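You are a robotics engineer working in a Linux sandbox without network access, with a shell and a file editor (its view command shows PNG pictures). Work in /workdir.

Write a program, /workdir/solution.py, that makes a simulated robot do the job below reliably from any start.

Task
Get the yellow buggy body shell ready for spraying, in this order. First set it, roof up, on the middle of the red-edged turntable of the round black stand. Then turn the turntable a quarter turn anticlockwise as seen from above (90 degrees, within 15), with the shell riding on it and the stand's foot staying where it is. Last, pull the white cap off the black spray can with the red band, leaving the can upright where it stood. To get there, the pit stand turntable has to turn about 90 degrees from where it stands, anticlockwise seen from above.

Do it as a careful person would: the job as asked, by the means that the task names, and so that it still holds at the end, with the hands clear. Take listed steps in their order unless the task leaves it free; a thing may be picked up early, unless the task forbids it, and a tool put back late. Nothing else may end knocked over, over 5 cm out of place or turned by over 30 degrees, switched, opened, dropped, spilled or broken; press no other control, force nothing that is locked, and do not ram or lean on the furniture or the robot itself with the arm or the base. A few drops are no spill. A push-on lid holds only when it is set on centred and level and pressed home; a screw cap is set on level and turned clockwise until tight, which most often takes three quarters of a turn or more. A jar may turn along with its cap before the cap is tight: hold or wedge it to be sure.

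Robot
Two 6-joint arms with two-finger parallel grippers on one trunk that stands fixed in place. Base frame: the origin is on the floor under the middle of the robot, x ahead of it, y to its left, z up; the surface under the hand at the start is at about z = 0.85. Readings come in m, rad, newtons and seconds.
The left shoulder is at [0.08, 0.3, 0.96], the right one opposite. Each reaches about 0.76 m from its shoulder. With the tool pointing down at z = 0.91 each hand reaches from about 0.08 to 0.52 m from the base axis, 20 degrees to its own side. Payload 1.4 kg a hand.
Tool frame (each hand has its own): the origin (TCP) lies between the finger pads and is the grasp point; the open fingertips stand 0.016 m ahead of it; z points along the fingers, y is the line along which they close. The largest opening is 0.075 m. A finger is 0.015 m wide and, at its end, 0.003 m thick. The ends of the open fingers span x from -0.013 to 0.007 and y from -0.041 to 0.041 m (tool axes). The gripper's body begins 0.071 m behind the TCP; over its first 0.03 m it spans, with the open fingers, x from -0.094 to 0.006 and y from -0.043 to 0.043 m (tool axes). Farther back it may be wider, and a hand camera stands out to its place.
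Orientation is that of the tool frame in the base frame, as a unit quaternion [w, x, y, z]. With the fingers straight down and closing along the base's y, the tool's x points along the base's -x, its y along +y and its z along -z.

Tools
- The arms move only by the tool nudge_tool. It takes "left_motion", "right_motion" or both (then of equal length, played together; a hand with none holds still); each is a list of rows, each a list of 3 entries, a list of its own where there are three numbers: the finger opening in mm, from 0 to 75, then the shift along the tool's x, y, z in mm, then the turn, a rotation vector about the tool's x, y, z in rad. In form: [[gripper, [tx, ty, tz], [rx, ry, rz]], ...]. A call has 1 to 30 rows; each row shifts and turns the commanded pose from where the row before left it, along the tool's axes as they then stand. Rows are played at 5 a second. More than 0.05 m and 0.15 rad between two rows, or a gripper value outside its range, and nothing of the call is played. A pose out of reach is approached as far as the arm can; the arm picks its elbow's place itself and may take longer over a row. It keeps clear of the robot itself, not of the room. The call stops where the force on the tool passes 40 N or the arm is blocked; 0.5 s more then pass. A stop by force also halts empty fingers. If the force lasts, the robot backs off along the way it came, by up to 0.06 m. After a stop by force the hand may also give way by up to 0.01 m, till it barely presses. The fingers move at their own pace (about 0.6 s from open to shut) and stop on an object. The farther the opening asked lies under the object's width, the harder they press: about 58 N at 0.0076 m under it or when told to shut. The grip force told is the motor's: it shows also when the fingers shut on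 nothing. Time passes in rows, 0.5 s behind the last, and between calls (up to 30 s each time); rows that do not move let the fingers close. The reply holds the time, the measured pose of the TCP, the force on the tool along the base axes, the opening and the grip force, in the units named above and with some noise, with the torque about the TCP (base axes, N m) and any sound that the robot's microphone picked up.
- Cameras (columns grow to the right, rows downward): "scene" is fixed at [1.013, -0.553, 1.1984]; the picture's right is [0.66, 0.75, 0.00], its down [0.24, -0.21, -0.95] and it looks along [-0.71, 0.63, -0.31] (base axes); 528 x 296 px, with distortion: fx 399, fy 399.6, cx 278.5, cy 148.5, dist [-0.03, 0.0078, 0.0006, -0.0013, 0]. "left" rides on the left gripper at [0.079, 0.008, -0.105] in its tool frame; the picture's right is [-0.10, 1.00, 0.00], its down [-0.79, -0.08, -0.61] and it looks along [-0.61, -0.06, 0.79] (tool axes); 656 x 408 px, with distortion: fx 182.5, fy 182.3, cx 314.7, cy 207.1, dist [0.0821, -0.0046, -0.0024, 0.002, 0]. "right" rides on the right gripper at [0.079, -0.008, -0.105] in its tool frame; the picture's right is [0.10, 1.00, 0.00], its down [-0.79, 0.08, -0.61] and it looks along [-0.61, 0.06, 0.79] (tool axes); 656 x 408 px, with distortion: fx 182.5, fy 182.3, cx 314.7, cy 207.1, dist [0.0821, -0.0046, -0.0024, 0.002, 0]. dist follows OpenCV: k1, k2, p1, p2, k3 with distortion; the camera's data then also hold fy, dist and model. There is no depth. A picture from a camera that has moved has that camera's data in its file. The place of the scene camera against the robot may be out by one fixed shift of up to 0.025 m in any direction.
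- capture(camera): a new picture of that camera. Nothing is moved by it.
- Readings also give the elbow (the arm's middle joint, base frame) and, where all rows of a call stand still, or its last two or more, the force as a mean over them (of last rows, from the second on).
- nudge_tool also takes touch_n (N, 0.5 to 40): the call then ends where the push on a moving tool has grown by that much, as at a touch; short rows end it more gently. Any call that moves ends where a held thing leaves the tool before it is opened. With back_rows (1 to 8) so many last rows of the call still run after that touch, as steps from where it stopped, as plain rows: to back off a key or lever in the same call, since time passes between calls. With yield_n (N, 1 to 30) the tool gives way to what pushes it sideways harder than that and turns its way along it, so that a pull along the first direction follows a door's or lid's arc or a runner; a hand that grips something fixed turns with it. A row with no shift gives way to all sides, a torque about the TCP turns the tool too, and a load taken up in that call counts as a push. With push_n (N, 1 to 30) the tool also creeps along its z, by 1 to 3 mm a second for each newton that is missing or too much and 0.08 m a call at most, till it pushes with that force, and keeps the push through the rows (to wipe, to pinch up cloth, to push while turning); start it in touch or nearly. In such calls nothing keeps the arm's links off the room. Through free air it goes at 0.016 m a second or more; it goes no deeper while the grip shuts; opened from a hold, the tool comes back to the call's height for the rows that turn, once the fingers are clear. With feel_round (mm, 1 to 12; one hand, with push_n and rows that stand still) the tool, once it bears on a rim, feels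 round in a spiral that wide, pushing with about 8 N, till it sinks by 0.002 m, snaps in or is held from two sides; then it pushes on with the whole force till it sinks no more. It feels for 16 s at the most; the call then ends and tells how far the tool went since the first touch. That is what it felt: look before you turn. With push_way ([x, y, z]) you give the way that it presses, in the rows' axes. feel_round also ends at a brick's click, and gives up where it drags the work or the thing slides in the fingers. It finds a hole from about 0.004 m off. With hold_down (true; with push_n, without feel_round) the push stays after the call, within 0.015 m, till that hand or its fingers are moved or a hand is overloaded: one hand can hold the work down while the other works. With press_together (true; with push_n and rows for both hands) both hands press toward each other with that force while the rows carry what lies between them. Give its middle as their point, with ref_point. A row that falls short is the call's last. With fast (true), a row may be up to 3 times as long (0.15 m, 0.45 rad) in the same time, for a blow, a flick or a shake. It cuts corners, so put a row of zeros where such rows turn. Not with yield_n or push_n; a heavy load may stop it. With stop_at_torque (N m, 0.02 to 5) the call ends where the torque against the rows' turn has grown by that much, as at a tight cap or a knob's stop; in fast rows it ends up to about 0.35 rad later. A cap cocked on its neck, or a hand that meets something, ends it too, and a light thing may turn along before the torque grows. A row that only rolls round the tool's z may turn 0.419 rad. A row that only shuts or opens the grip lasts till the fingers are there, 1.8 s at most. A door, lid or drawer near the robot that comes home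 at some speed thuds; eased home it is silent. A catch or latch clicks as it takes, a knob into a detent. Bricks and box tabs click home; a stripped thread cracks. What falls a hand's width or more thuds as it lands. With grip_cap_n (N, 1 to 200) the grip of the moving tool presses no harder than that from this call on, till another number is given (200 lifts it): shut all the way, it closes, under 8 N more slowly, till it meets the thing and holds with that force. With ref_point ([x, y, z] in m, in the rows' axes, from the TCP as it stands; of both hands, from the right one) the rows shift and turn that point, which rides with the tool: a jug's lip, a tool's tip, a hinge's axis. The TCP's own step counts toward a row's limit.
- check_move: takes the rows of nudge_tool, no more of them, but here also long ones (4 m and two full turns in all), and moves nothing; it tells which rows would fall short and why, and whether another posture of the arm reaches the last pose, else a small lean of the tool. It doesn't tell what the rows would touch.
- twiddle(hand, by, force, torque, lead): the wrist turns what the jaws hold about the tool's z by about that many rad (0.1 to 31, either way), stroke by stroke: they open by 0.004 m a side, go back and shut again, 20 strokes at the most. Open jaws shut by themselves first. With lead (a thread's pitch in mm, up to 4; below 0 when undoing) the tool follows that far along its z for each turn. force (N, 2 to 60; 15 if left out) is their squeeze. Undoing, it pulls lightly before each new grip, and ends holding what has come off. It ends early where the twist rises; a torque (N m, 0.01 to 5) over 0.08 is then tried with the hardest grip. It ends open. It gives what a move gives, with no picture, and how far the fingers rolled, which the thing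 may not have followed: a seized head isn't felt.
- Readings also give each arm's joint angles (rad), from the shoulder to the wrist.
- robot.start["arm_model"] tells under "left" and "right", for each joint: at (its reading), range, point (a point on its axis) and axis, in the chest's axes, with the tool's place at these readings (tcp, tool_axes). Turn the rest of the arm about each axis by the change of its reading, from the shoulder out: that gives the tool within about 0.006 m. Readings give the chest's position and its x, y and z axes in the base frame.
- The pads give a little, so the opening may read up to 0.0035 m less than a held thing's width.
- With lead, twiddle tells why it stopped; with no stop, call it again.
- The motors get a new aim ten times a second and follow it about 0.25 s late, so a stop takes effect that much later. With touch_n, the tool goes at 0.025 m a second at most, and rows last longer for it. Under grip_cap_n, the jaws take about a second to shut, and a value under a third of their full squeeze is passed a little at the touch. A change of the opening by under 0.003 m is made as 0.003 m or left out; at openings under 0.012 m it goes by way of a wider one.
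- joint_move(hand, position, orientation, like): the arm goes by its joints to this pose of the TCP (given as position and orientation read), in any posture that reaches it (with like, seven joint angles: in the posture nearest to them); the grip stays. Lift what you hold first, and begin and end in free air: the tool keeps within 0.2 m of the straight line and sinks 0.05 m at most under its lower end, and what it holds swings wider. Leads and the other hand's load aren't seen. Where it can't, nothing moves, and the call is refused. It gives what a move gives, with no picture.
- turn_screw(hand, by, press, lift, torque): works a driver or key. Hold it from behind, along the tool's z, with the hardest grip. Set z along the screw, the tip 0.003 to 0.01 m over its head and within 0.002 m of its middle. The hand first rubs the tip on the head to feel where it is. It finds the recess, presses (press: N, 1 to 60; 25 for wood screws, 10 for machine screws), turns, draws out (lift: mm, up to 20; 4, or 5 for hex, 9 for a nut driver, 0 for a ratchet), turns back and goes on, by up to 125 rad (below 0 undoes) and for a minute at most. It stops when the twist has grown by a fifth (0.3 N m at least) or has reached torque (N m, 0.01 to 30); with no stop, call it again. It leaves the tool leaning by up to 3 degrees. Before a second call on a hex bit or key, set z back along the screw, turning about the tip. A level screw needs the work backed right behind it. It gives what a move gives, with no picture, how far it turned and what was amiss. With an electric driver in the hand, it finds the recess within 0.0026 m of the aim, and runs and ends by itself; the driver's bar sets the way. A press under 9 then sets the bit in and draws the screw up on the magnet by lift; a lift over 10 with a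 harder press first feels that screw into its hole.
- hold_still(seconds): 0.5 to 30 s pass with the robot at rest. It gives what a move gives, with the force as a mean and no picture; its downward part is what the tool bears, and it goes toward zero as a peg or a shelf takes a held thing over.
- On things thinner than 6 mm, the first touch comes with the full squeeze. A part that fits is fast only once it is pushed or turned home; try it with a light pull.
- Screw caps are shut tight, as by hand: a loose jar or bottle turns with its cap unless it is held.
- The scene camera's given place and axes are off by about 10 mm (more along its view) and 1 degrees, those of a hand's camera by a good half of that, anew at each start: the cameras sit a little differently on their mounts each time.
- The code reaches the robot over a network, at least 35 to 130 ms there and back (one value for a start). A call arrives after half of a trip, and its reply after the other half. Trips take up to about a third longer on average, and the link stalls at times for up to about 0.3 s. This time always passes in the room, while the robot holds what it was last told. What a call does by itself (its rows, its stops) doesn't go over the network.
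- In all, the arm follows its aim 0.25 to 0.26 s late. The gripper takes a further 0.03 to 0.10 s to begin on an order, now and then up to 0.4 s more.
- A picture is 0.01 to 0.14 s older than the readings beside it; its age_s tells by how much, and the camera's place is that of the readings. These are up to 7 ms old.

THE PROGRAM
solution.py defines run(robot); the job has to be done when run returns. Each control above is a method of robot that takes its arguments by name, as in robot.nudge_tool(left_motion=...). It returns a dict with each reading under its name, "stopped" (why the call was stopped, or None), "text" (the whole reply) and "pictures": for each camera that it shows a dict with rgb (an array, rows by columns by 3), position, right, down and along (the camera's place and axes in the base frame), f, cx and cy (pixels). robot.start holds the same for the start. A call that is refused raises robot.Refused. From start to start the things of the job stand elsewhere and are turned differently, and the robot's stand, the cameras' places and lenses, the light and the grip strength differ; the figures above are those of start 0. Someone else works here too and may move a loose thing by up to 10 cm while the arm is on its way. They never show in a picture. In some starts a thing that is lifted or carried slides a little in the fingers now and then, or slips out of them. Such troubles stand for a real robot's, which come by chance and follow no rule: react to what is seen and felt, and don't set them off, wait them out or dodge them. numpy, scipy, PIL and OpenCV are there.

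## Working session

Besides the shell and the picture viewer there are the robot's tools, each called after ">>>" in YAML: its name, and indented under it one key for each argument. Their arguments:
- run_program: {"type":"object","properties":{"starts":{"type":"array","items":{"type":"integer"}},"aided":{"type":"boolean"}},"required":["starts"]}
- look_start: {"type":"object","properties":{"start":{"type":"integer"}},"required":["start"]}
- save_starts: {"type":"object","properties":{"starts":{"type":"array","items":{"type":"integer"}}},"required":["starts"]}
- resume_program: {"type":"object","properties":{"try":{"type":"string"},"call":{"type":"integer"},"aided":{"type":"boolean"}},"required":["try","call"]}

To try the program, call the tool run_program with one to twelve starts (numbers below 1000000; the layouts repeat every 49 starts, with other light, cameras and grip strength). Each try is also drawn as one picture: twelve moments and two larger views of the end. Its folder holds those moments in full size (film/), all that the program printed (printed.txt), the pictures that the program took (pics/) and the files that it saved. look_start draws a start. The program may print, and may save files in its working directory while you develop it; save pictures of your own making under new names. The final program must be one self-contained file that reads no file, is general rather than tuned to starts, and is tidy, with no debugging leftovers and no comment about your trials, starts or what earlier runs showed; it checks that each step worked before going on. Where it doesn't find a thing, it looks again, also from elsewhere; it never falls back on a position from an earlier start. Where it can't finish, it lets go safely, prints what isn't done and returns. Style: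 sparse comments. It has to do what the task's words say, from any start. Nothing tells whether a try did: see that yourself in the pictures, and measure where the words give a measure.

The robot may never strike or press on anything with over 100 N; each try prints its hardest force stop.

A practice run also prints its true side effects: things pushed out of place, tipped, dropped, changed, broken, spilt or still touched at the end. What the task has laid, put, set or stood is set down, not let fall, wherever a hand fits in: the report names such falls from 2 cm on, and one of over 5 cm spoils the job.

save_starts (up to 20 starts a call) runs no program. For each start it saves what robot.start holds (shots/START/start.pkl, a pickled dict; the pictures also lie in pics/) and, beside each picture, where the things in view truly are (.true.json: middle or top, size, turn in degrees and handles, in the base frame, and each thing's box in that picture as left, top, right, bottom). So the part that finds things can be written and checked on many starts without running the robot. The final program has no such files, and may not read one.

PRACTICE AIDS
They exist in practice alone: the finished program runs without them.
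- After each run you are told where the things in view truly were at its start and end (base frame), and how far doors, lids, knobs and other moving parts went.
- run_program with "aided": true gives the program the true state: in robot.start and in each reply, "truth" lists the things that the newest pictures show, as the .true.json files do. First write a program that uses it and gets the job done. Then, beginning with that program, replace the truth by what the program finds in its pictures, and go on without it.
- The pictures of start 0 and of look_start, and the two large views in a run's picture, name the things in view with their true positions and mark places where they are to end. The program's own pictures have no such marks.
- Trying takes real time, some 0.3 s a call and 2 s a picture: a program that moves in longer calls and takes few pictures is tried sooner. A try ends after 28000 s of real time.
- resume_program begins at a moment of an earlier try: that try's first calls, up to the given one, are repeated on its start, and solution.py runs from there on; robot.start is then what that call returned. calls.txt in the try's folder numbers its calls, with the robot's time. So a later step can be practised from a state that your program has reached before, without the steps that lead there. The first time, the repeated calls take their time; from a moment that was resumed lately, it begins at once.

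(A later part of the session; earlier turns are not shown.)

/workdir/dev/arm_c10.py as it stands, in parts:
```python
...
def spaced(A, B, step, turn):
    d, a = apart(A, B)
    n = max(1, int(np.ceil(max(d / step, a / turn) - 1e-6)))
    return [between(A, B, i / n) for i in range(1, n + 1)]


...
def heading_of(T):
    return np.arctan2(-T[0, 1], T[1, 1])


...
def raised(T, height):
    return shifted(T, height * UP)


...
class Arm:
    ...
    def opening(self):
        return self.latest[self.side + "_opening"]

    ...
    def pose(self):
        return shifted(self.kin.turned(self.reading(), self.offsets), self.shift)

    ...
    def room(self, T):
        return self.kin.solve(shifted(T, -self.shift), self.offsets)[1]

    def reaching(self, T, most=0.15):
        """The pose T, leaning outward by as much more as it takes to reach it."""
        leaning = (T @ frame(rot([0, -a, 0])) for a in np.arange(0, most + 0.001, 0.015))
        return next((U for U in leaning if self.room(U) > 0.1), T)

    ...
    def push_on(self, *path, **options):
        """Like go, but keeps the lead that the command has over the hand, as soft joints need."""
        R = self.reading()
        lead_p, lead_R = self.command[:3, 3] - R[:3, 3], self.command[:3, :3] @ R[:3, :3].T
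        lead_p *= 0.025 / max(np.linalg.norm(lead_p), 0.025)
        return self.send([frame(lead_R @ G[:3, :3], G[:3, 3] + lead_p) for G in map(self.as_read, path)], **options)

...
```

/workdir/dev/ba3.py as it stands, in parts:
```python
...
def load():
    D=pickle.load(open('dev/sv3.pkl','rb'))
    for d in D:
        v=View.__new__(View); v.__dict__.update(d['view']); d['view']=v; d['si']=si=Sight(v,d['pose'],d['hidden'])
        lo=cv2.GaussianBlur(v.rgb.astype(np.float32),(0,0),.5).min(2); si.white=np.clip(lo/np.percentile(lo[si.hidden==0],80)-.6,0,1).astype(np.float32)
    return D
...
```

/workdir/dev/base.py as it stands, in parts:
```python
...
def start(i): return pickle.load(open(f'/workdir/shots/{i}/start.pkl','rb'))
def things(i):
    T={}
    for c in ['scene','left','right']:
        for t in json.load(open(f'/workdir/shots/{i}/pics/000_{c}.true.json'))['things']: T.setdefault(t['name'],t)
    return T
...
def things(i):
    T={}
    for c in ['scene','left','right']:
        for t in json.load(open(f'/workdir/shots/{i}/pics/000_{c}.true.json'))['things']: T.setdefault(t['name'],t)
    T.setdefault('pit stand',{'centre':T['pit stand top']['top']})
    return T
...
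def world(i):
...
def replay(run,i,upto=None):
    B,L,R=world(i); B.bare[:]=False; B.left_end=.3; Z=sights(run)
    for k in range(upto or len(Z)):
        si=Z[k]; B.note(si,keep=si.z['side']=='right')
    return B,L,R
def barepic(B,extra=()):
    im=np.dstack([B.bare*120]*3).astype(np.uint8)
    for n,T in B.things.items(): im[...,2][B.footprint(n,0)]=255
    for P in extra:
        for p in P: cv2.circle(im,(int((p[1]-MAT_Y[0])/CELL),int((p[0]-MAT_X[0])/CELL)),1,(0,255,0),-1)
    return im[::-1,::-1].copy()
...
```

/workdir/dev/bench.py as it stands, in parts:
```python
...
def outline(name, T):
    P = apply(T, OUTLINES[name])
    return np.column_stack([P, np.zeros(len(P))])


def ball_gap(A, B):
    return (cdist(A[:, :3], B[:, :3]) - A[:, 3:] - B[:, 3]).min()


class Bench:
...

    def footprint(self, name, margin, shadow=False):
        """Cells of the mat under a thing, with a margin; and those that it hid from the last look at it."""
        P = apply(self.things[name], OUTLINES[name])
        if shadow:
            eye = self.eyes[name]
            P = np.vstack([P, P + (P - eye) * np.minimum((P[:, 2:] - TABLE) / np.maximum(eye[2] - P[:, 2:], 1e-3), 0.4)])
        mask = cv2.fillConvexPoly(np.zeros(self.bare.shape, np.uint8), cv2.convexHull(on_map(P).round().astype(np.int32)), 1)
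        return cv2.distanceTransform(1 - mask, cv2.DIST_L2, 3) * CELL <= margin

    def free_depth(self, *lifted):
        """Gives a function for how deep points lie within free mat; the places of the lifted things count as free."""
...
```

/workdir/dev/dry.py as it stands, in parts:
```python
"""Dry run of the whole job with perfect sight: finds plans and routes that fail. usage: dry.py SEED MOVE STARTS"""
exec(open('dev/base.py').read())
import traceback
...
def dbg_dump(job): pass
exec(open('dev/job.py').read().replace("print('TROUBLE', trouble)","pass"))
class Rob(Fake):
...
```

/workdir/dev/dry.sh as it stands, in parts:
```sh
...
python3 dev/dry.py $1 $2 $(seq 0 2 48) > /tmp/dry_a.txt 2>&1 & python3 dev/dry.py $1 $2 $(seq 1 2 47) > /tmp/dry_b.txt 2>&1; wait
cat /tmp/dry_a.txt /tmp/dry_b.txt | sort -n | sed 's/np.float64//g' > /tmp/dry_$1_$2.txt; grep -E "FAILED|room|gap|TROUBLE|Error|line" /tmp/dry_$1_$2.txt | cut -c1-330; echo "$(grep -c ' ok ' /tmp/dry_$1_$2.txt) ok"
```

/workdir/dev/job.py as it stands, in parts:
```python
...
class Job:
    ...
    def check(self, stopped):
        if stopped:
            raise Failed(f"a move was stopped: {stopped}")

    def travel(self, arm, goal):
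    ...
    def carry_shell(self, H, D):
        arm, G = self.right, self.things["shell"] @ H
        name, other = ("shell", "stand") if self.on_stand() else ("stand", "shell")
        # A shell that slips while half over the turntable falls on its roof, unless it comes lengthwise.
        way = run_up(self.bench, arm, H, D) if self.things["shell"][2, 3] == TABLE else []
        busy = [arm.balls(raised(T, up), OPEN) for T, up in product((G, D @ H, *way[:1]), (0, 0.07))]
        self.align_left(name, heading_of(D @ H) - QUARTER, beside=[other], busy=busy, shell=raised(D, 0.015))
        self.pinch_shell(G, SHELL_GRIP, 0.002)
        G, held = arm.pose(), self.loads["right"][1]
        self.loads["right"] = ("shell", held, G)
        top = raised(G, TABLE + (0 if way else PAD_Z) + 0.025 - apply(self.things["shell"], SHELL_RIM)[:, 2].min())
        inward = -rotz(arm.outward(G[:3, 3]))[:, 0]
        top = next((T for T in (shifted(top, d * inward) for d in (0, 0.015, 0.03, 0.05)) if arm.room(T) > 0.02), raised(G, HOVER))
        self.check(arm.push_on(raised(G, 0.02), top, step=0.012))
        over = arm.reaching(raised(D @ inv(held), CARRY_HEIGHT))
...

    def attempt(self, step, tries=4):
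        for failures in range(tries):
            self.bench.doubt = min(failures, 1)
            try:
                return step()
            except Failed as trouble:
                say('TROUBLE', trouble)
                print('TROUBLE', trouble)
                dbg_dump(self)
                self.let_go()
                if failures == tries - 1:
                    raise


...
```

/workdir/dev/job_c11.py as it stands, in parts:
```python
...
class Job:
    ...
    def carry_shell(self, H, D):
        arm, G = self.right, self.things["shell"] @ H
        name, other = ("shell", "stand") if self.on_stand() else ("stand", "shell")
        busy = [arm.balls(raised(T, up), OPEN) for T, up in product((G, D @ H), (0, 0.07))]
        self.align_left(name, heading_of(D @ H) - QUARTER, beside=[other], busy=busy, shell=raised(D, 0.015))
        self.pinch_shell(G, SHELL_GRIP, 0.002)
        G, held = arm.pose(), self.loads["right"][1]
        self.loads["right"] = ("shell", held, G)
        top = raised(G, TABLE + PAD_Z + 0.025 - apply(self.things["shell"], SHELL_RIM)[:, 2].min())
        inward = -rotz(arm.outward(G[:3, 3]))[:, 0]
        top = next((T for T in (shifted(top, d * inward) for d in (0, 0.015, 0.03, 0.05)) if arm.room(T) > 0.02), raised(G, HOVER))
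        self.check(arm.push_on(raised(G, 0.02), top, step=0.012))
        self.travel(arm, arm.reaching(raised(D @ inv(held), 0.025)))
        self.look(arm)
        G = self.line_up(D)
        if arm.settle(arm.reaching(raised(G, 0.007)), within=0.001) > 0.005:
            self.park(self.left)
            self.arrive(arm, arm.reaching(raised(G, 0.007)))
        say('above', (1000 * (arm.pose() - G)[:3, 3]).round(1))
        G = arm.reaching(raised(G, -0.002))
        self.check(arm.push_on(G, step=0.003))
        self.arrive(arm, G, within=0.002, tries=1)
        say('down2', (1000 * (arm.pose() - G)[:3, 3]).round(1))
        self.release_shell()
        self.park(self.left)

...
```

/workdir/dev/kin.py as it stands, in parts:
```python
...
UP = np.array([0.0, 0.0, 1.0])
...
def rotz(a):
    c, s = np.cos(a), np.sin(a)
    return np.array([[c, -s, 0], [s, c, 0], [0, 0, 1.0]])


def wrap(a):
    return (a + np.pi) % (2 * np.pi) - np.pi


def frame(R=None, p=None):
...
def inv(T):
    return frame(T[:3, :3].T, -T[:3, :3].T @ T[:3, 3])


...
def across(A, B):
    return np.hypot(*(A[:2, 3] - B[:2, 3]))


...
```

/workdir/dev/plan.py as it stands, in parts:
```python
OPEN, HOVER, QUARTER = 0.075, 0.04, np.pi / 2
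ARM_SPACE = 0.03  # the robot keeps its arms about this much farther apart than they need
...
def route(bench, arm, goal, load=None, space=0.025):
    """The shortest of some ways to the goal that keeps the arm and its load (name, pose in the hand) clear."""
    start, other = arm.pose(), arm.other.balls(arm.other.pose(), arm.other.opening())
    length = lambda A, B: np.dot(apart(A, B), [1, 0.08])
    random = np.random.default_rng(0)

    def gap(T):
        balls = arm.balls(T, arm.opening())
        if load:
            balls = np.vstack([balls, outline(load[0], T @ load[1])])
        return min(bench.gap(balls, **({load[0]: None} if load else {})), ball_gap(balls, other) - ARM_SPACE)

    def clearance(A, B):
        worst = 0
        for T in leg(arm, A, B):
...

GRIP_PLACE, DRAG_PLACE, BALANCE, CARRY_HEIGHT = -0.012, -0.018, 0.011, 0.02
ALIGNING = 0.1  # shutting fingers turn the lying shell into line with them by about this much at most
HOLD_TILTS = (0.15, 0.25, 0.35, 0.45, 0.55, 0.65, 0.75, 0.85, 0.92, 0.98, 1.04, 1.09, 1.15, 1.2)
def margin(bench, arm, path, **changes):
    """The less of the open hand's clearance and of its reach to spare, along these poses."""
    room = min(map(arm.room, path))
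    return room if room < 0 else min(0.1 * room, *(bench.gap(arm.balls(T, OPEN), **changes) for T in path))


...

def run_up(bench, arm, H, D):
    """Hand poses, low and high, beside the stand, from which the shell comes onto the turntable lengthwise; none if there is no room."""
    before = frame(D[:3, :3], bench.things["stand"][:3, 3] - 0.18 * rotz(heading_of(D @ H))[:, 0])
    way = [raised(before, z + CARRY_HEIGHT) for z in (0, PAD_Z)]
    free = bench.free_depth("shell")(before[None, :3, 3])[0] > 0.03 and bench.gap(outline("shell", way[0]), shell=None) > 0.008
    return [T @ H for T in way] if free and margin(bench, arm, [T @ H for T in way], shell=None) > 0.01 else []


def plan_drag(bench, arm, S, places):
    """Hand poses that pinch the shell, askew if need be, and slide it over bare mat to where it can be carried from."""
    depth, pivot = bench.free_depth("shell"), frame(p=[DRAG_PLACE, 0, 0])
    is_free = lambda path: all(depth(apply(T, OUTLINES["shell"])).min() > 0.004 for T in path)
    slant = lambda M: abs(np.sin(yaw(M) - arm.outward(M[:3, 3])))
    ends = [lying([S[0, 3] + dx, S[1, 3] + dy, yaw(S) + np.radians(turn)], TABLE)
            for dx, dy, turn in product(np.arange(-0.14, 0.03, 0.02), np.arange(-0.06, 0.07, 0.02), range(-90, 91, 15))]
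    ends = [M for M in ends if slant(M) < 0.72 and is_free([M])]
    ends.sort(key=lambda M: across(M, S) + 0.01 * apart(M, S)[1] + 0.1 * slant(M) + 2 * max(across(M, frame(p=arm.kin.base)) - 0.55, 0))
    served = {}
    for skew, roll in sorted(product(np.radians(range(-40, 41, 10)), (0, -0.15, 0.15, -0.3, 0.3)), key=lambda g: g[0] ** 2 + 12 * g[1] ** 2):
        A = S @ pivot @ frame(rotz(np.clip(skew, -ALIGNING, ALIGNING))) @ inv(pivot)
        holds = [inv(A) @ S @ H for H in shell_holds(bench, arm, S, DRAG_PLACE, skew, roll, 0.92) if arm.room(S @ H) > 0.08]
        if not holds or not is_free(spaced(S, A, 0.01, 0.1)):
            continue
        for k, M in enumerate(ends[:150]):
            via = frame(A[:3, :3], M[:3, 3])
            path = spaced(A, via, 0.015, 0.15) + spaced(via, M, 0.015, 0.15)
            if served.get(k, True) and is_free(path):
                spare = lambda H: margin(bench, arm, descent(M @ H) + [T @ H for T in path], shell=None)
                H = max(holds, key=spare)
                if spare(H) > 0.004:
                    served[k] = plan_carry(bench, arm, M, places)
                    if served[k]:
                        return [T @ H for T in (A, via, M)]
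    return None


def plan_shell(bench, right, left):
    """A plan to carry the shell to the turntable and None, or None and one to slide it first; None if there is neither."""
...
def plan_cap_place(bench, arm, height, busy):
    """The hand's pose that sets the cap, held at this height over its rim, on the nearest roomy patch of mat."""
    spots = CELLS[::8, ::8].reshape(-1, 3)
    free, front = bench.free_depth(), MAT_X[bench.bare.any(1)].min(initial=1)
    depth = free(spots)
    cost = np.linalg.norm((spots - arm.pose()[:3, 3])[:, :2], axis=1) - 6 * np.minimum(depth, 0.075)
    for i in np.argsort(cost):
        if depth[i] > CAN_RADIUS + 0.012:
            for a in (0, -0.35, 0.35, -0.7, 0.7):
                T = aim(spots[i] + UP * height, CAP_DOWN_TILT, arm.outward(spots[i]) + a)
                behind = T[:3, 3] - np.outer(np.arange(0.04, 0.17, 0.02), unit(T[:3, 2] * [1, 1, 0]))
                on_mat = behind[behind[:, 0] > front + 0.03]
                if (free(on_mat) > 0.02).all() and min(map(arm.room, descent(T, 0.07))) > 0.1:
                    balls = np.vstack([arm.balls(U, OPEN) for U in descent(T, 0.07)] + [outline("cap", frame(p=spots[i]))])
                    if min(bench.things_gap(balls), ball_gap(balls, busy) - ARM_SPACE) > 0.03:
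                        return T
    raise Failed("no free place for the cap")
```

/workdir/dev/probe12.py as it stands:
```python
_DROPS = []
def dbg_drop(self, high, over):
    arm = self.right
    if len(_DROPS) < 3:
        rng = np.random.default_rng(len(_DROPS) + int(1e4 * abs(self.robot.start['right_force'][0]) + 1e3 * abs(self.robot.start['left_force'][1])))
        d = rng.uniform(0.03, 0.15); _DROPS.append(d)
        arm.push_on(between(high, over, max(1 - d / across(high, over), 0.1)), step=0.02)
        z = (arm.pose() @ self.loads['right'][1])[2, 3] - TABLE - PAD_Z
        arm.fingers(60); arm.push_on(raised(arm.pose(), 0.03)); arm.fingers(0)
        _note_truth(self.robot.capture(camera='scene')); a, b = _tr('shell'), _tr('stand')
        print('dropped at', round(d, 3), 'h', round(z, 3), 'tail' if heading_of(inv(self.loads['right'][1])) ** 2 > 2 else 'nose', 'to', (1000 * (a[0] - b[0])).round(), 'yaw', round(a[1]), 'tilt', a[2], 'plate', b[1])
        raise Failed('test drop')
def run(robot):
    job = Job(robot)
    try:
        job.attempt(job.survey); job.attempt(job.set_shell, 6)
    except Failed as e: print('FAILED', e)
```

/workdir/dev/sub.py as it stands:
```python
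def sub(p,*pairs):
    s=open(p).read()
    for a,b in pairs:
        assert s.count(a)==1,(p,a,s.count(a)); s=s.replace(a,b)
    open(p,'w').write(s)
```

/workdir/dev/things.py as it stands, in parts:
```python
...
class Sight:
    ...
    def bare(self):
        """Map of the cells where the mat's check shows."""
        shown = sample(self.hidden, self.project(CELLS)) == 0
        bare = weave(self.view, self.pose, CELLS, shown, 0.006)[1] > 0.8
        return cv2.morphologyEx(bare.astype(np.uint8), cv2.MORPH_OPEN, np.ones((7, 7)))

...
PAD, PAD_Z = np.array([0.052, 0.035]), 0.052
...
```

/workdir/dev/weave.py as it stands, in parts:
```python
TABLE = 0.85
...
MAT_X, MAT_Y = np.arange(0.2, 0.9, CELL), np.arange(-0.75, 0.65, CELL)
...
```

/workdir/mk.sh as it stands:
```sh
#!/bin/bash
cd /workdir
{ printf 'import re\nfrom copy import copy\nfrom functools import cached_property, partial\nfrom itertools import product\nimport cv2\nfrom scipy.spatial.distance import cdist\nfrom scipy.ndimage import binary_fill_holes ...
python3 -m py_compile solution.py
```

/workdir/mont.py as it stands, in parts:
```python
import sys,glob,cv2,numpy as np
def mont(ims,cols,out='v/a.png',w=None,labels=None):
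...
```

View /workdir/runs/043_start0/film.png

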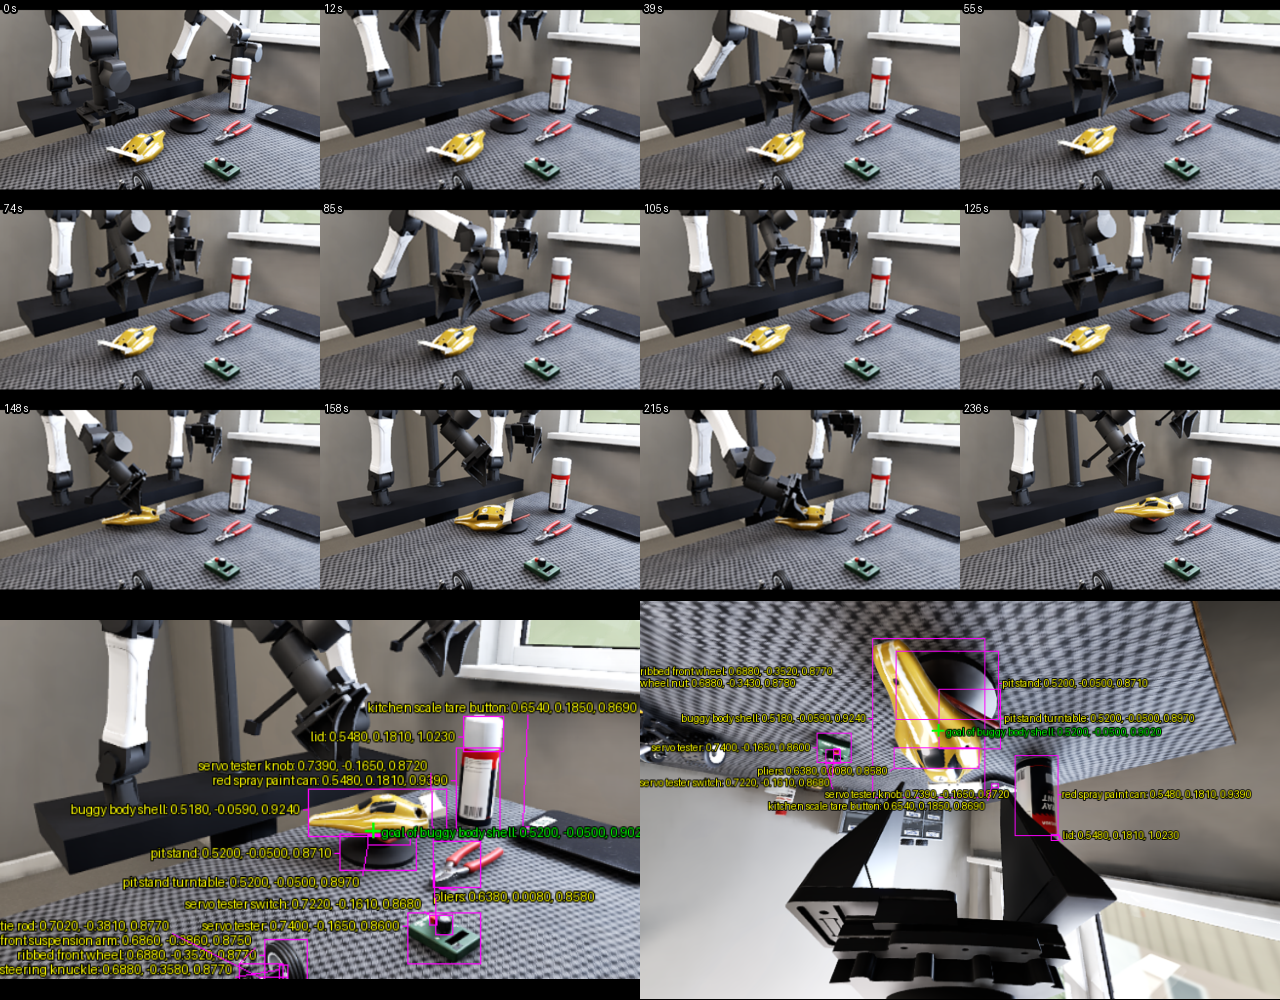

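```bash
cd /workdir && cp solution.py /tmp/sol_probe12.py && cat > solution.py <<'E'
import numpy as np
def run(robot):
    def show(tag, r): print(tag, r['time_s'], np.round(r['right_position'], 4), 'op', r['right_opening'], 'grip', r['right_finger_force'], r['stopped'] or '')
    show('start', robot.start)
    z = [0, 0, 0]
    for k in range(3):
        show('rest', robot.nudge_tool(right_motion=[[0, z, z]] * 5))
    for k in range(3):
        show('side', robot.nudge_tool(right_motion=[[0, [0, 30, 0], z]] * 2 + [[0, [0, -30, 0], z]] * 2))
    for k in range(2):
        show('shake', robot.nudge_tool(right_motion=[[0, [0, 48, 0], z], [0, [0, -48, 0], z]] * 4))
    show('up', robot.nudge_tool(right_motion=[[0, [-20, 0, -20], z], [0, [20, 0, 20], z]] * 4))
E
```

```text
(no output)
```

>>> resume_program:
  try: "043_start0"
  call: 25

```text
start 0: the program ran to its end; ended at 60 s after 9 calls; force stops 0; side effects: shell is still touched; picture: runs/044_start0/film.png
truly, at the start (base frame, m): buggy body shell middle [0.542, -0.24, 0.872], turned -157.0 degrees; pit stand top top [0.52, -0.05, 0.902], turned -90.0 degrees; pit stand turntable middle [0.52, -0.05, 0.897], turned to -0.0 degrees (shut 0.0, open 360.0); red spray paint can middle [0.548, 0.181, 0.939], turned -96.0 degrees; lid middle [0.548, 0.181, 1.023], turned -96.0 degrees; pit stand middle [0.52, -0.05, 0.871], turned -90.0 degrees; kitchen scale tare button middle [0.654, 0.185, 0.869], slid to -0.0 (shut 0.0, open 0.002); ribbed front wheel middle [0.688, -0.352, 0.877], turned -3.0 degrees; steering knuckle middle [0.688, -0.358, 0.877], turned to -0.0 degrees (shut -25.0, open 25.0); front suspension arm middle [0.686, -0.386, 0.875], turned to -0.1 degrees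 (shut -2.0, open 11.0); tie rod middle [0.702, -0.381, 0.877], slid to -0.0 (shut -0.007, open 0.007); front suspension arm middle [0.688, -0.463, 0.875], turned to -0.1 degrees (shut -2.0, open 11.0); kitchen scale middle [0.74, 0.24, 0.859], turned -90.0 degrees; steering knuckle middle [0.69, -0.49, 0.877], turned to -0.0 degrees (shut -25.0, open 25.0); servo tester switch middle [0.722, -0.161, 0.868], slid to 0.0 (shut 0.0, open 0.008); tie rod middle [0.705, -0.468, 0.877], slid to -0.0 (shut -0.007, open 0.007)
truly, at the end (base frame, m): buggy body shell middle [0.59, -0.223, 0.901], turned -157.0 degrees; pit stand top top [0.52, -0.05, 0.902], turned -90.0 degrees; pit stand turntable middle [0.52, -0.05, 0.897], turned to -0.0 degrees (shut 0.0, open 360.0); red spray paint can middle [0.548, 0.181, 0.939], turned -96.0 degrees; ribbed front wheel middle [0.688, -0.352, 0.877], turned -3.0 degrees; servo tester switch middle [0.722, -0.161, 0.868], slid to 0.0 (shut 0.0, open 0.008); steering knuckle middle [0.688, -0.358, 0.877], turned to -0.0 degrees (shut -25.0, open 25.0); servo tester knob middle [0.739, -0.165, 0.872], turned to -0.0 degrees (shut -70.0, open 70.0); servo tester middle [0.74, -0.165, 0.86], turned -90.0 degrees; front suspension arm middle [0.686, -0.386, 0.875], turned to -0.1 degrees (shut -2.0, open 11.0); tie rod middle [0.702, -0.381, 0.877], slid to -0.0 (shut -0.007, open 0.007); lid middle [0.548, 0.181, 1.023], turned -96.0 degrees; pit stand middle [0.52, -0.05, 0.871], turned -90.0 degrees; servo lead middle [0.763, -0.384, 0.872]; servo plug middle [0.769, -0.393, 0.867], turned 88.0 degrees; pliers middle [0.638, 0.008, 0.858], turned -84.0 degrees
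truly, parts that move: pit stand turntable turns from 0 (shut) to 360 (open) degrees: -0 at the start, -0 to -0 on the way, -0 at the end; kitchen scale tare button slides from 0 (shut) to 2 (open) mm: -0 at the start, -0 to -0 on the way, -0 at the end; steering knuckle turns from -25 (shut) to 25 (open) degrees: -0 at the start, -0 to -0 on the way, -0 at the end; front suspension arm turns from -2 (shut) to 11 (open) degrees: -0.1 at the start, -0.1 to -0.1 on the way, -0.1 at the end; tie rod slides from -7 (shut) to 7 (open) mm: -0 at the start, -0 to -0 on the way, -0 at the end; front suspension arm turns from -2 (shut) to 11 (open) degrees: -0.1 at the start, -0.1 to -0.1 on the way, -0.1 at the end; steering knuckle turns from -25 (shut) to 25 (open) degrees: -0 at the start, -0 to -0 on the way, -0 at the end; servo tester switch slides from 0 (shut) to 8 (open) mm: 0 at the start, 0 to 0 on the way, 0 at the end
start 49.1 [ 0.5457 -0.2482  0.919 ] op 0.0434 grip 11.2 
rest 50.7 [ 0.5458 -0.2482  0.9192] op 0.0434 grip 12.0 
rest 52.3 [ 0.5459 -0.2481  0.9193] op 0.0434 grip 11.4 
rest 54.0 [ 0.5462 -0.248   0.9198] op 0.0434 grip 11.0 
side 55.5 [ 0.6006 -0.227   0.9361] op 0.0413 grip 12.4 
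side 56.3 [ 0.6023 -0.2263  0.9341] op 0.0413 grip 12.5 
side 57.1 [ 0.6047 -0.2255  0.9345] op 0.0413 grip 12.3 
shake 58.0 [ 0.6024 -0.2263  0.929 ] op 0.0413 grip 12.6 
shake 58.8 [ 0.599  -0.2272  0.9238] op 0.0413 grip 12.5 
up 59.6 [ 0.5947 -0.2285  0.9227] op 0.0413 grip 12.0
```

```bash
cd /workdir && cat > solution.py <<'E'
import numpy as np
def run(robot):
    def show(tag, r): print(tag, r['time_s'], np.round(r['right_position'], 4), 'op', r['right_opening'], 'grip', r['right_finger_force'], r['stopped'] or '', 'SHORT' if 'reach' in r['text'] else '')
    show('start', robot.start)
    z = [0, 0, 0]
    for k in range(8):
        show('creep', robot.nudge_tool(right_motion=[[0, [0, -3, 0], z]] * 4))
    for k in range(3):
        show('shake', robot.nudge_tool(right_motion=[[0, [0, 48, 0], z], [0, [0, -48, 0], z]] * 4))
    for k in range(2):
        show('twist', robot.nudge_tool(right_motion=[[0, z, [0.14, 0, 0]], [0, z, [-0.14, 0, 0]]] * 4))
    show('up', robot.nudge_tool(right_motion=[[0, [-20, 0, -20], z], [0, [20, 0, 20], z]] * 4))
E
```

```text
(no output)
```

>>> resume_program:
  try: "043_start0"
  call: 25

```text
start 0: the program ran to its end; ended at 74 s after 14 calls; force stops 0; side effects: shell is still touched; picture: runs/045_start0/film.png
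truly, at the start (base frame, m): buggy body shell middle [0.542, -0.24, 0.872], turned -157.0 degrees; pit stand top top [0.52, -0.05, 0.902], turned -90.0 degrees; pit stand turntable middle [0.52, -0.05, 0.897], turned to -0.0 degrees (shut 0.0, open 360.0); red spray paint can middle [0.548, 0.181, 0.939], turned -96.0 degrees; lid middle [0.548, 0.181, 1.023], turned -96.0 degrees; pit stand middle [0.52, -0.05, 0.871], turned -90.0 degrees; kitchen scale tare button middle [0.654, 0.185, 0.869], slid to -0.0 (shut 0.0, open 0.002); ribbed front wheel middle [0.688, -0.352, 0.877], turned -3.0 degrees; steering knuckle middle [0.688, -0.358, 0.877], turned to -0.0 degrees (shut -25.0, open 25.0); front suspension arm middle [0.686, -0.386, 0.875], turned to -0.1 degrees (shut -2.0, open 11.0); tie rod middle [0.702, -0.381, 0.877], slid to -0.0 (shut -0.007, open 0.007); front suspension arm middle [0.688, -0.463, 0.875], turned to -0.1 degrees (shut -2.0, open 11.0); kitchen scale middle [0.74, 0.24, 0.859], turned -90.0 degrees; steering knuckle middle [0.69, -0.49, 0.877], turned to -0.0 degrees (shut -25.0, open 25.0); servo tester switch middle [0.722, -0.161, 0.868], slid to 0.0 (shut 0.0, open 0.008); tie rod middle [0.705, -0.468, 0.877], slid to -0.0 (shut -0.007, open 0.007)
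truly, at the end (base frame, m): buggy body shell middle [0.457, -0.275, 0.907], turned -157.0 degrees; pit stand top top [0.52, -0.05, 0.902], turned -90.0 degrees; pit stand turntable middle [0.52, -0.05, 0.897], turned to -0.0 degrees (shut 0.0, open 360.0); red spray paint can middle [0.548, 0.181, 0.939], turned -96.0 degrees; lid middle [0.548, 0.181, 1.023], turned -96.0 degrees; pit stand middle [0.52, -0.05, 0.871], turned -90.0 degrees; ribbed front wheel middle [0.688, -0.352, 0.877], turned -3.0 degrees; steering knuckle middle [0.688, -0.358, 0.877], turned to -0.0 degrees (shut -25.0, open 25.0); front suspension arm middle [0.686, -0.386, 0.875], turned to -0.1 degrees (shut -2.0, open 11.0); tie rod middle [0.702, -0.381, 0.877], slid to -0.0 (shut -0.007, open 0.007); pliers middle [0.638, 0.008, 0.858], turned -84.0 degrees; front suspension arm middle [0.688, -0.463, 0.875], turned to -0.1 degrees (shut -2.0, open 11.0); servo tester switch middle [0.722, -0.161, 0.868], slid to 0.0 (shut 0.0, open 0.008); servo tester knob middle [0.739, -0.165, 0.872], turned to -0.0 degrees (shut -70.0, open 70.0); steering knuckle middle [0.69, -0.49, 0.877], turned to -0.0 degrees (shut -25.0, open 25.0); servo tester middle [0.74, -0.165, 0.86], turned -90.0 degrees
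truly, parts that move: pit stand turntable turns from 0 (shut) to 360 (open) degrees: -0 at the start, -0 to -0 on the way, -0 at the end; kitchen scale tare button slides from 0 (shut) to 2 (open) mm: -0 at the start, -0 to -0 on the way, -0 at the end; steering knuckle turns from -25 (shut) to 25 (open) degrees: -0 at the start, -0 to -0 on the way, -0 at the end; front suspension arm turns from -2 (shut) to 11 (open) degrees: -0.1 at the start, -0.1 to -0.1 on the way, -0.1 at the end; tie rod slides from -7 (shut) to 7 (open) mm: -0 at the start, -0 to -0 on the way, -0 at the end; front suspension arm turns from -2 (shut) to 11 (open) degrees: -0.1 at the start, -0.1 to -0.1 on the way, -0.1 at the end; steering knuckle turns from -25 (shut) to 25 (open) degrees: -0 at the start, -0 to -0 on the way, -0 at the end; servo tester switch slides from 0 (shut) to 8 (open) mm: 0 at the start, 0 to 0 on the way, 0 at the end
start 49.1 [ 0.5457 -0.2482  0.919 ] op 0.0434 grip 11.2  
creep 50.5 [ 0.5364 -0.2521  0.9231] op 0.0434 grip 12.0  
creep 51.9 [ 0.5254 -0.2561  0.9229] op 0.0434 grip 11.4  
creep 53.4 [ 0.515  -0.2602  0.9231] op 0.0434 grip 11.0  
creep 54.8 [ 0.5037 -0.2648  0.9237] op 0.0434 grip 11.7  
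creep 56.2 [ 0.4927 -0.2698  0.9238] op 0.0434 grip 11.3  
creep 57.6 [ 0.4815 -0.2748  0.9234] op 0.0434 grip 11.5  
creep 59.0 [ 0.4706 -0.2802  0.9238] op 0.0434 grip 11.5  
creep 60.4 [ 0.4593 -0.2849  0.9228] op 0.0434 grip 11.5  
shake 62.6 [ 0.4605 -0.2845  0.9246] op 0.0434 grip 11.5  
shake 64.9 [ 0.4599 -0.2846  0.9231] op 0.0434 grip 11.4  
shake 67.1 [ 0.4596 -0.2843  0.9219] op 0.0434 grip 11.0  
twist 69.3 [ 0.4599 -0.2844  0.9233] op 0.0434 grip 11.5  
twist 71.5 [ 0.4596 -0.2852  0.9227] op 0.0434 grip 11.2  
up 73.7 [ 0.4607 -0.285   0.9316] op 0.0434 grip 10.8
```

```bash
cd /workdir && cat > dev/t121.py <<'E'
exec(open('dev/base.py').read())
ims=[]
for run,i,k in (('043_start18',18,4),('043_start0',0,4),('043_start23',23,4),('043_start6',6,4)):
    B,L,R=replay(run,i,k); P=B.things['stand']; W=P[:3,3]-.18*rotz(np.radians(50))[:,0]
    print(i,B.free_depth('shell')(W[None]),MAT_X[B.bare.any(1)].min()-P[0,3])
    ims.append(barepic(B,[W[None]]))
print(ims[0].shape)
cv2.imwrite('v/a.png',cv2.resize(np.vstack([np.hstack(ims[:2]),np.hstack(ims[2:])]),None,fx=.8,fy=.8))
E
OMP_NUM_THREADS=1 python3 dev/t121.py; grep -n "def bare" -A22 dev/things.py
```

```text
18 [0.0112] -0.16599999999999976
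0 [0.0366] -0.16799999999999987
23 [0.048] -0.16799999999999976
6 [0.0459] -0.16599999999999976
(350, 700, 3)
28:    def bare(self):
29-        """Map of the cells where the mat's check shows."""
30-        shown = sample(self.hidden, self.project(CELLS)) == 0
31-        bare = weave(self.view, self.pose, CELLS, shown, 0.006)[1] > 0.8
32-        return cv2.morphologyEx(bare.astype(np.uint8), cv2.MORPH_OPEN, np.ones((7, 7)))
33-
34-    def project(self, P):
35-        return self.view.project(P, self.pose)
36-
37-    def cover(self, parts, T):
38-        self.hidden = self.hidden | cv2.dilate(paint(self.view, parts, inv(T) @ self.pose), np.ones((5, 5)))
39-
40-    def shows(self, px, margin=3):
41-        return self.view.inside(px, margin) & (sample(self.hidden, px) == 0)
42-
43-    def normals(self, P, outward):
44-        px = self.project(P)
45-        n = self.project(P + 0.001 * outward) - px
46-        return px, n / (np.linalg.norm(n, axis=-1, keepdims=True) + 1e-9)
47-
48-
49-# Shell, in mm: place along it (nose first), half width and height of the hull, the same of the spine and cabin.
50-SHELL = np.array([
```

View /workdir/v/a.png

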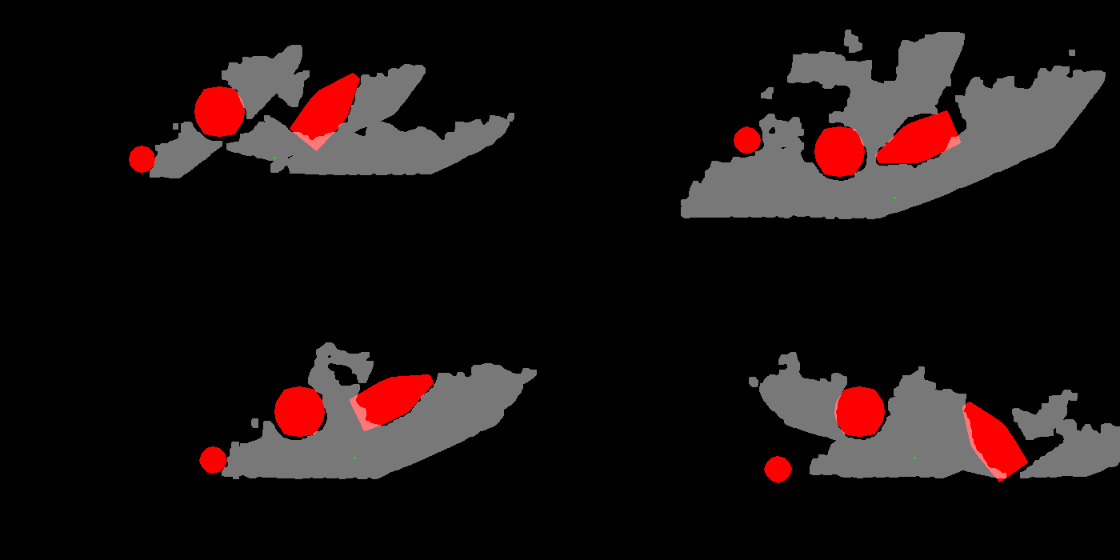

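```bash
cd /workdir && cp dev/job_c11.py dev/job.py && python3 - <<'E'
import sys,re; sys.path.insert(0,'dev')
from sub import sub
s=open('dev/plan.py').read()
a=s.index('def run_up('); b=s.index('def plan_drag(')
s=s[:a]+'''def run_up(bench, arm, H, D):
    """The hand's pose beside the stand from which the shell comes onto the turntable lengthwise, if there is room for one."""
    P, heading = bench.things["stand"], heading_of(D @ H)
    most = np.clip(wrap(np.arctan2(*(P - bench.things["shell"])[1::-1, 3]) - heading), -0.5, 0.5)
    for turn in np.linspace(most, 0, 4):
        S = frame(rotz(turn) @ D[:3, :3], P[:3, 3] + (PAD_Z + CARRY_HEIGHT) * UP - 0.18 * rotz(heading + turn)[:, 0])
        if S[0, 3] > bench.front() + 0.04 and margin(bench, arm, [S @ H], shell=None) > 0.015 and bench.gap(outline("shell", S), shell=None) > 0.012:
            return [S]
    return []


'''+s[b:]
s=s.replace('0.011, 0.02\n','0.011, 0.022\n')
open('dev/plan.py','w').write(s)
sub('dev/plan.py',
('''        balls = arm.balls(T, arm.opening())
        if load:
            balls = np.vstack([balls, outline(load[0], T @ load[1])])
        return min(bench.gap(balls, **({load[0]: None} if load else {})), ball_gap(balls, other) - ARM_SPACE)
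''','''        balls = arm.balls(T, arm.opening())
        if not load:
            return min(bench.gap(balls), ball_gap(balls, other) - ARM_SPACE)
        balls = np.vstack([balls, outline(load[0], T @ load[1])])
        return min(bench.gap(balls, **{load[0]: None}), ball_gap(balls, other) - ARM_SPACE, T[0, 3] - edge + space)
'''),
('''    random = np.random.default_rng(0)

    def gap(T):''','''    edge, random = min(bench.front() + 0.04, start[0, 3], goal[0, 3]), np.random.default_rng(0)

    def gap(T):'''),
('''that keeps the arm and its load (name, pose in the hand) clear."""''','''that keeps the arm clear, and its load (name, pose in the hand) clear and over the bench."""'''),
('''    free, front = bench.free_depth(), MAT_X[bench.bare.any(1)].min(initial=1)
''','''    free = bench.free_depth()
'''),('behind[:, 0] > front + 0.03','behind[:, 0] > bench.front() + 0.03'),
("""The hand's pose beside the stand from which the shell comes onto the turntable lengthwise, if there is room for one.""","""The shell's pose beside the stand from which it comes onto the turntable lengthwise, in a list that is empty if there is no room."""))
sub('dev/bench.py',('''    def footprint(self''','''    def front(self):
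        return MAT_X[self.bare.any(1)].min(initial=1)

    def footprint(self'''))
sub('dev/job.py',('''        busy = [arm.balls(raised(T, up), OPEN) for T, up in product((G, D @ H), (0, 0.07))]
''','''        # A shell that slips while half over the turntable falls on its roof, unless it comes lengthwise.
        way = run_up(self.bench, arm, H, D) if self.things["shell"][2, 3] == TABLE else []
        busy = [arm.balls(raised(T, up), OPEN) for T, up in product((G, D @ H), (0, 0.07))] + [arm.balls(S @ H, OPEN) for S in way]
'''),
('''        self.travel(arm, arm.reaching(raised(D @ inv(held), 0.025)))
''','''        for S in way + [raised(D, CARRY_HEIGHT)]:
            self.travel(arm, arm.reaching(S @ inv(held)))
            dbg_drop(self, arm.pose(), arm.reaching(raised(D, CARRY_HEIGHT) @ inv(held)))
'''),('TABLE + PAD_Z + 0.025 - apply','TABLE + PAD_Z + CARRY_HEIGHT - apply'),('def attempt(self, step, tries=4)','def attempt(self, step, tries=6)'))
sub('dev/probe12.py',('if len(_DROPS) < 3:','if len(_DROPS) < 3 and across(high, over) > 0.1:'))
E
cat > dev/t120.py <<'E'
exec(open('dev/base.py').read())
for i in range(int(sys.argv[1]),49,2):
    B,L,R=world(i); p=plan_shell(B,R,L)
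    if p is None: continue
    if p[1]:
        B.things['shell']=p[1][-1]@inv(p[1][0])@B.things['shell']; p=plan_shell(B,R,L)
    H,D=p[0]; P=B.things['stand']; S=B.things['shell']; w=run_up(B,R,H,D)
    print(i,'NONE' if not w else (round(np.degrees(heading_of(w[0]@H))),round(R.room(w[0]@H),2),round(w[0][0,3]-B.front(),2)),end='; ',flush=True)
E
export OMP_NUM_THREADS=1; python3 dev/t120.py 0 > /tmp/a.txt & python3 dev/t120.py 1 > /tmp/b.txt; wait; cat /tmp/a.txt /tmp/b.txt | sed 's/np.float64//g'; ./mk.sh job probe12
```

```text
0 (79, (0.45), (0.14)); 2 (79, (0.6), (0.14)); 4 (79, (0.36), (0.14)); 6 (69, (0.47), (0.11)); 8 (69, (0.63), (0.11)); 10 (79, (0.36), (0.14)); 12 (66, (0.79), (0.1)); 14 (69, (0.63), (0.11)); 16 (79, (0.53), (0.14)); 18 (79, (0.52), (0.14)); 20 (79, (0.28), (0.14)); 22 (79, (0.2), (0.14)); 24 (69, (0.64), (0.11)); 26 (74, (0.21), (0.12)); 28 (73, (0.5), (0.12)); 30 (79, (0.53), (0.14)); 32 (79, (0.2), (0.14)); 34 (73, (0.25), (0.12)); 36 (67, (0.73), (0.1)); 38 (79, (0.36), (0.14)); 40 (69, (0.52), (0.11)); 42 (79, (0.16), (0.14)); 44 (69, (0.47), (0.11)); 46 (69, (0.59), (0.11)); 48 (79, (0.28), (0.14)); 1 (69, (0.63), (0.11)); 3 (79, (0.2), (0.14)); 5 (79, (0.36), (0.14)); 7 (77, (0.41), (0.14)); 9 (79, (0.45), (0.14)); 11 (79, (0.53), (0.14)); 13 (65, (0.78), (0.1)); 15 (79, (0.6), (0.14)); 21 (79, (0.36), (0.14)); 23 (69, (0.5), (0.11)); 25 (79, (0.28), (0.14)); 27 (79, (0.45), (0.14)); 29 (79, (0.36), (0.14)); 31 (79, (0.53), (0.14)); 33 (71, (0.54), (0.12)); 37 (66, (0.66), (0.1)); 39 (71, (0.63), (0.11)); 41 (69, (0.52), (0.11)); 43 (70, (0.41), (0.11)); 45 (68, (0.63), (0.11)); 47 (69, (0.42), (0.11)); 
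```

```bash
cd /workdir && python3 - <<'E'
import sys,re; sys.path.insert(0,'dev')
from sub import sub
s=open('dev/plan.py').read()
a=s.index('def run_up('); b=s.index('def plan_drag(')
s=s[:a]+'''def run_up(bench, arm, H, D):
    """The shell's pose beside the stand from which it comes to D lengthwise, or None if there is no room for that."""
    P, heading = bench.things["stand"], heading_of(D @ H)
    most = np.clip(wrap(np.arctan2(*(P - bench.things["shell"])[1::-1, 3]) - heading), -0.5, 0.5)
    for turn in np.linspace(most, 0, 4):
        S = frame(rotz(turn) @ D[:3, :3], [*(P[:3, 3] - 0.18 * rotz(heading + turn)[:, 0])[:2], D[2, 3]])
        path = [S] + spaced(S, D, 0.04, 1)[:-1]
        gap = min(bench.gap(outline("shell", T), shell=None) for T in path)
        if S[0, 3] > bench.front() + 0.04 and min(gap, margin(bench, arm, [T @ H for T in path[:-1]], shell=None)) > 0.014:
            return S
    return None


'''+s[b:]
open('dev/plan.py','w').write(s)
sub('dev/job.py',('''        way = run_up(self.bench, arm, H, D) if self.things["shell"][2, 3] == TABLE else []
        busy = [arm.balls(raised(T, up), OPEN) for T, up in product((G, D @ H), (0, 0.07))] + [arm.balls(S @ H, OPEN) for S in way]
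''','''        over = raised(D, CARRY_HEIGHT)
        beside = run_up(self.bench, arm, H, over) if self.things["shell"][2, 3] == TABLE else None
        busy = [arm.balls(T, OPEN) for T in (G, raised(G, 0.07), D @ H, raised(D @ H, 0.07), (over if beside is None else beside) @ H)]
'''),
('''        for S in way + [raised(D, CARRY_HEIGHT)]:
            self.travel(arm, arm.reaching(S @ inv(held)))
            dbg_drop(self, arm.pose(), arm.reaching(raised(D, CARRY_HEIGHT) @ inv(held)))
''','''        self.travel(arm, arm.reaching((over if beside is None else beside) @ inv(held)))
        dbg_drop(self, arm.pose(), arm.reaching(over @ inv(held)))
        self.check(arm.push_on(arm.reaching(over @ inv(held))))
'''))
sub('dev/t120.py',("w=run_up(B,R,H,D)","w=run_up(B,R,H,raised(D,CARRY_HEIGHT)); w=[] if w is None else [w]"),(",round(R.room(w[0]@H),2),round(w[0][0,3]-B.front(),2)",""))
E
export OMP_NUM_THREADS=1; python3 dev/t120.py 0 > /tmp/a.txt & python3 dev/t120.py 1 > /tmp/b.txt; wait; cat /tmp/a.txt /tmp/b.txt | sed 's/np.float64//g'; ./mk.sh job probe12
```

```text
0 79; 2 79; 4 79; 6 69; 8 69; 10 79; 12 66; 14 69; 16 79; 18 79; 20 79; 22 79; 24 69; 26 74; 28 73; 30 79; 32 79; 34 73; 36 67; 38 79; 40 69; 42 79; 44 69; 46 69; 48 79; 1 69; 3 79; 5 79; 7 77; 9 79; 11 79; 13 65; 15 79; 21 79; 23 69; 25 79; 27 79; 29 79; 31 79; 33 71; 37 66; 39 71; 41 69; 43 70; 45 68; 47 69; 
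```

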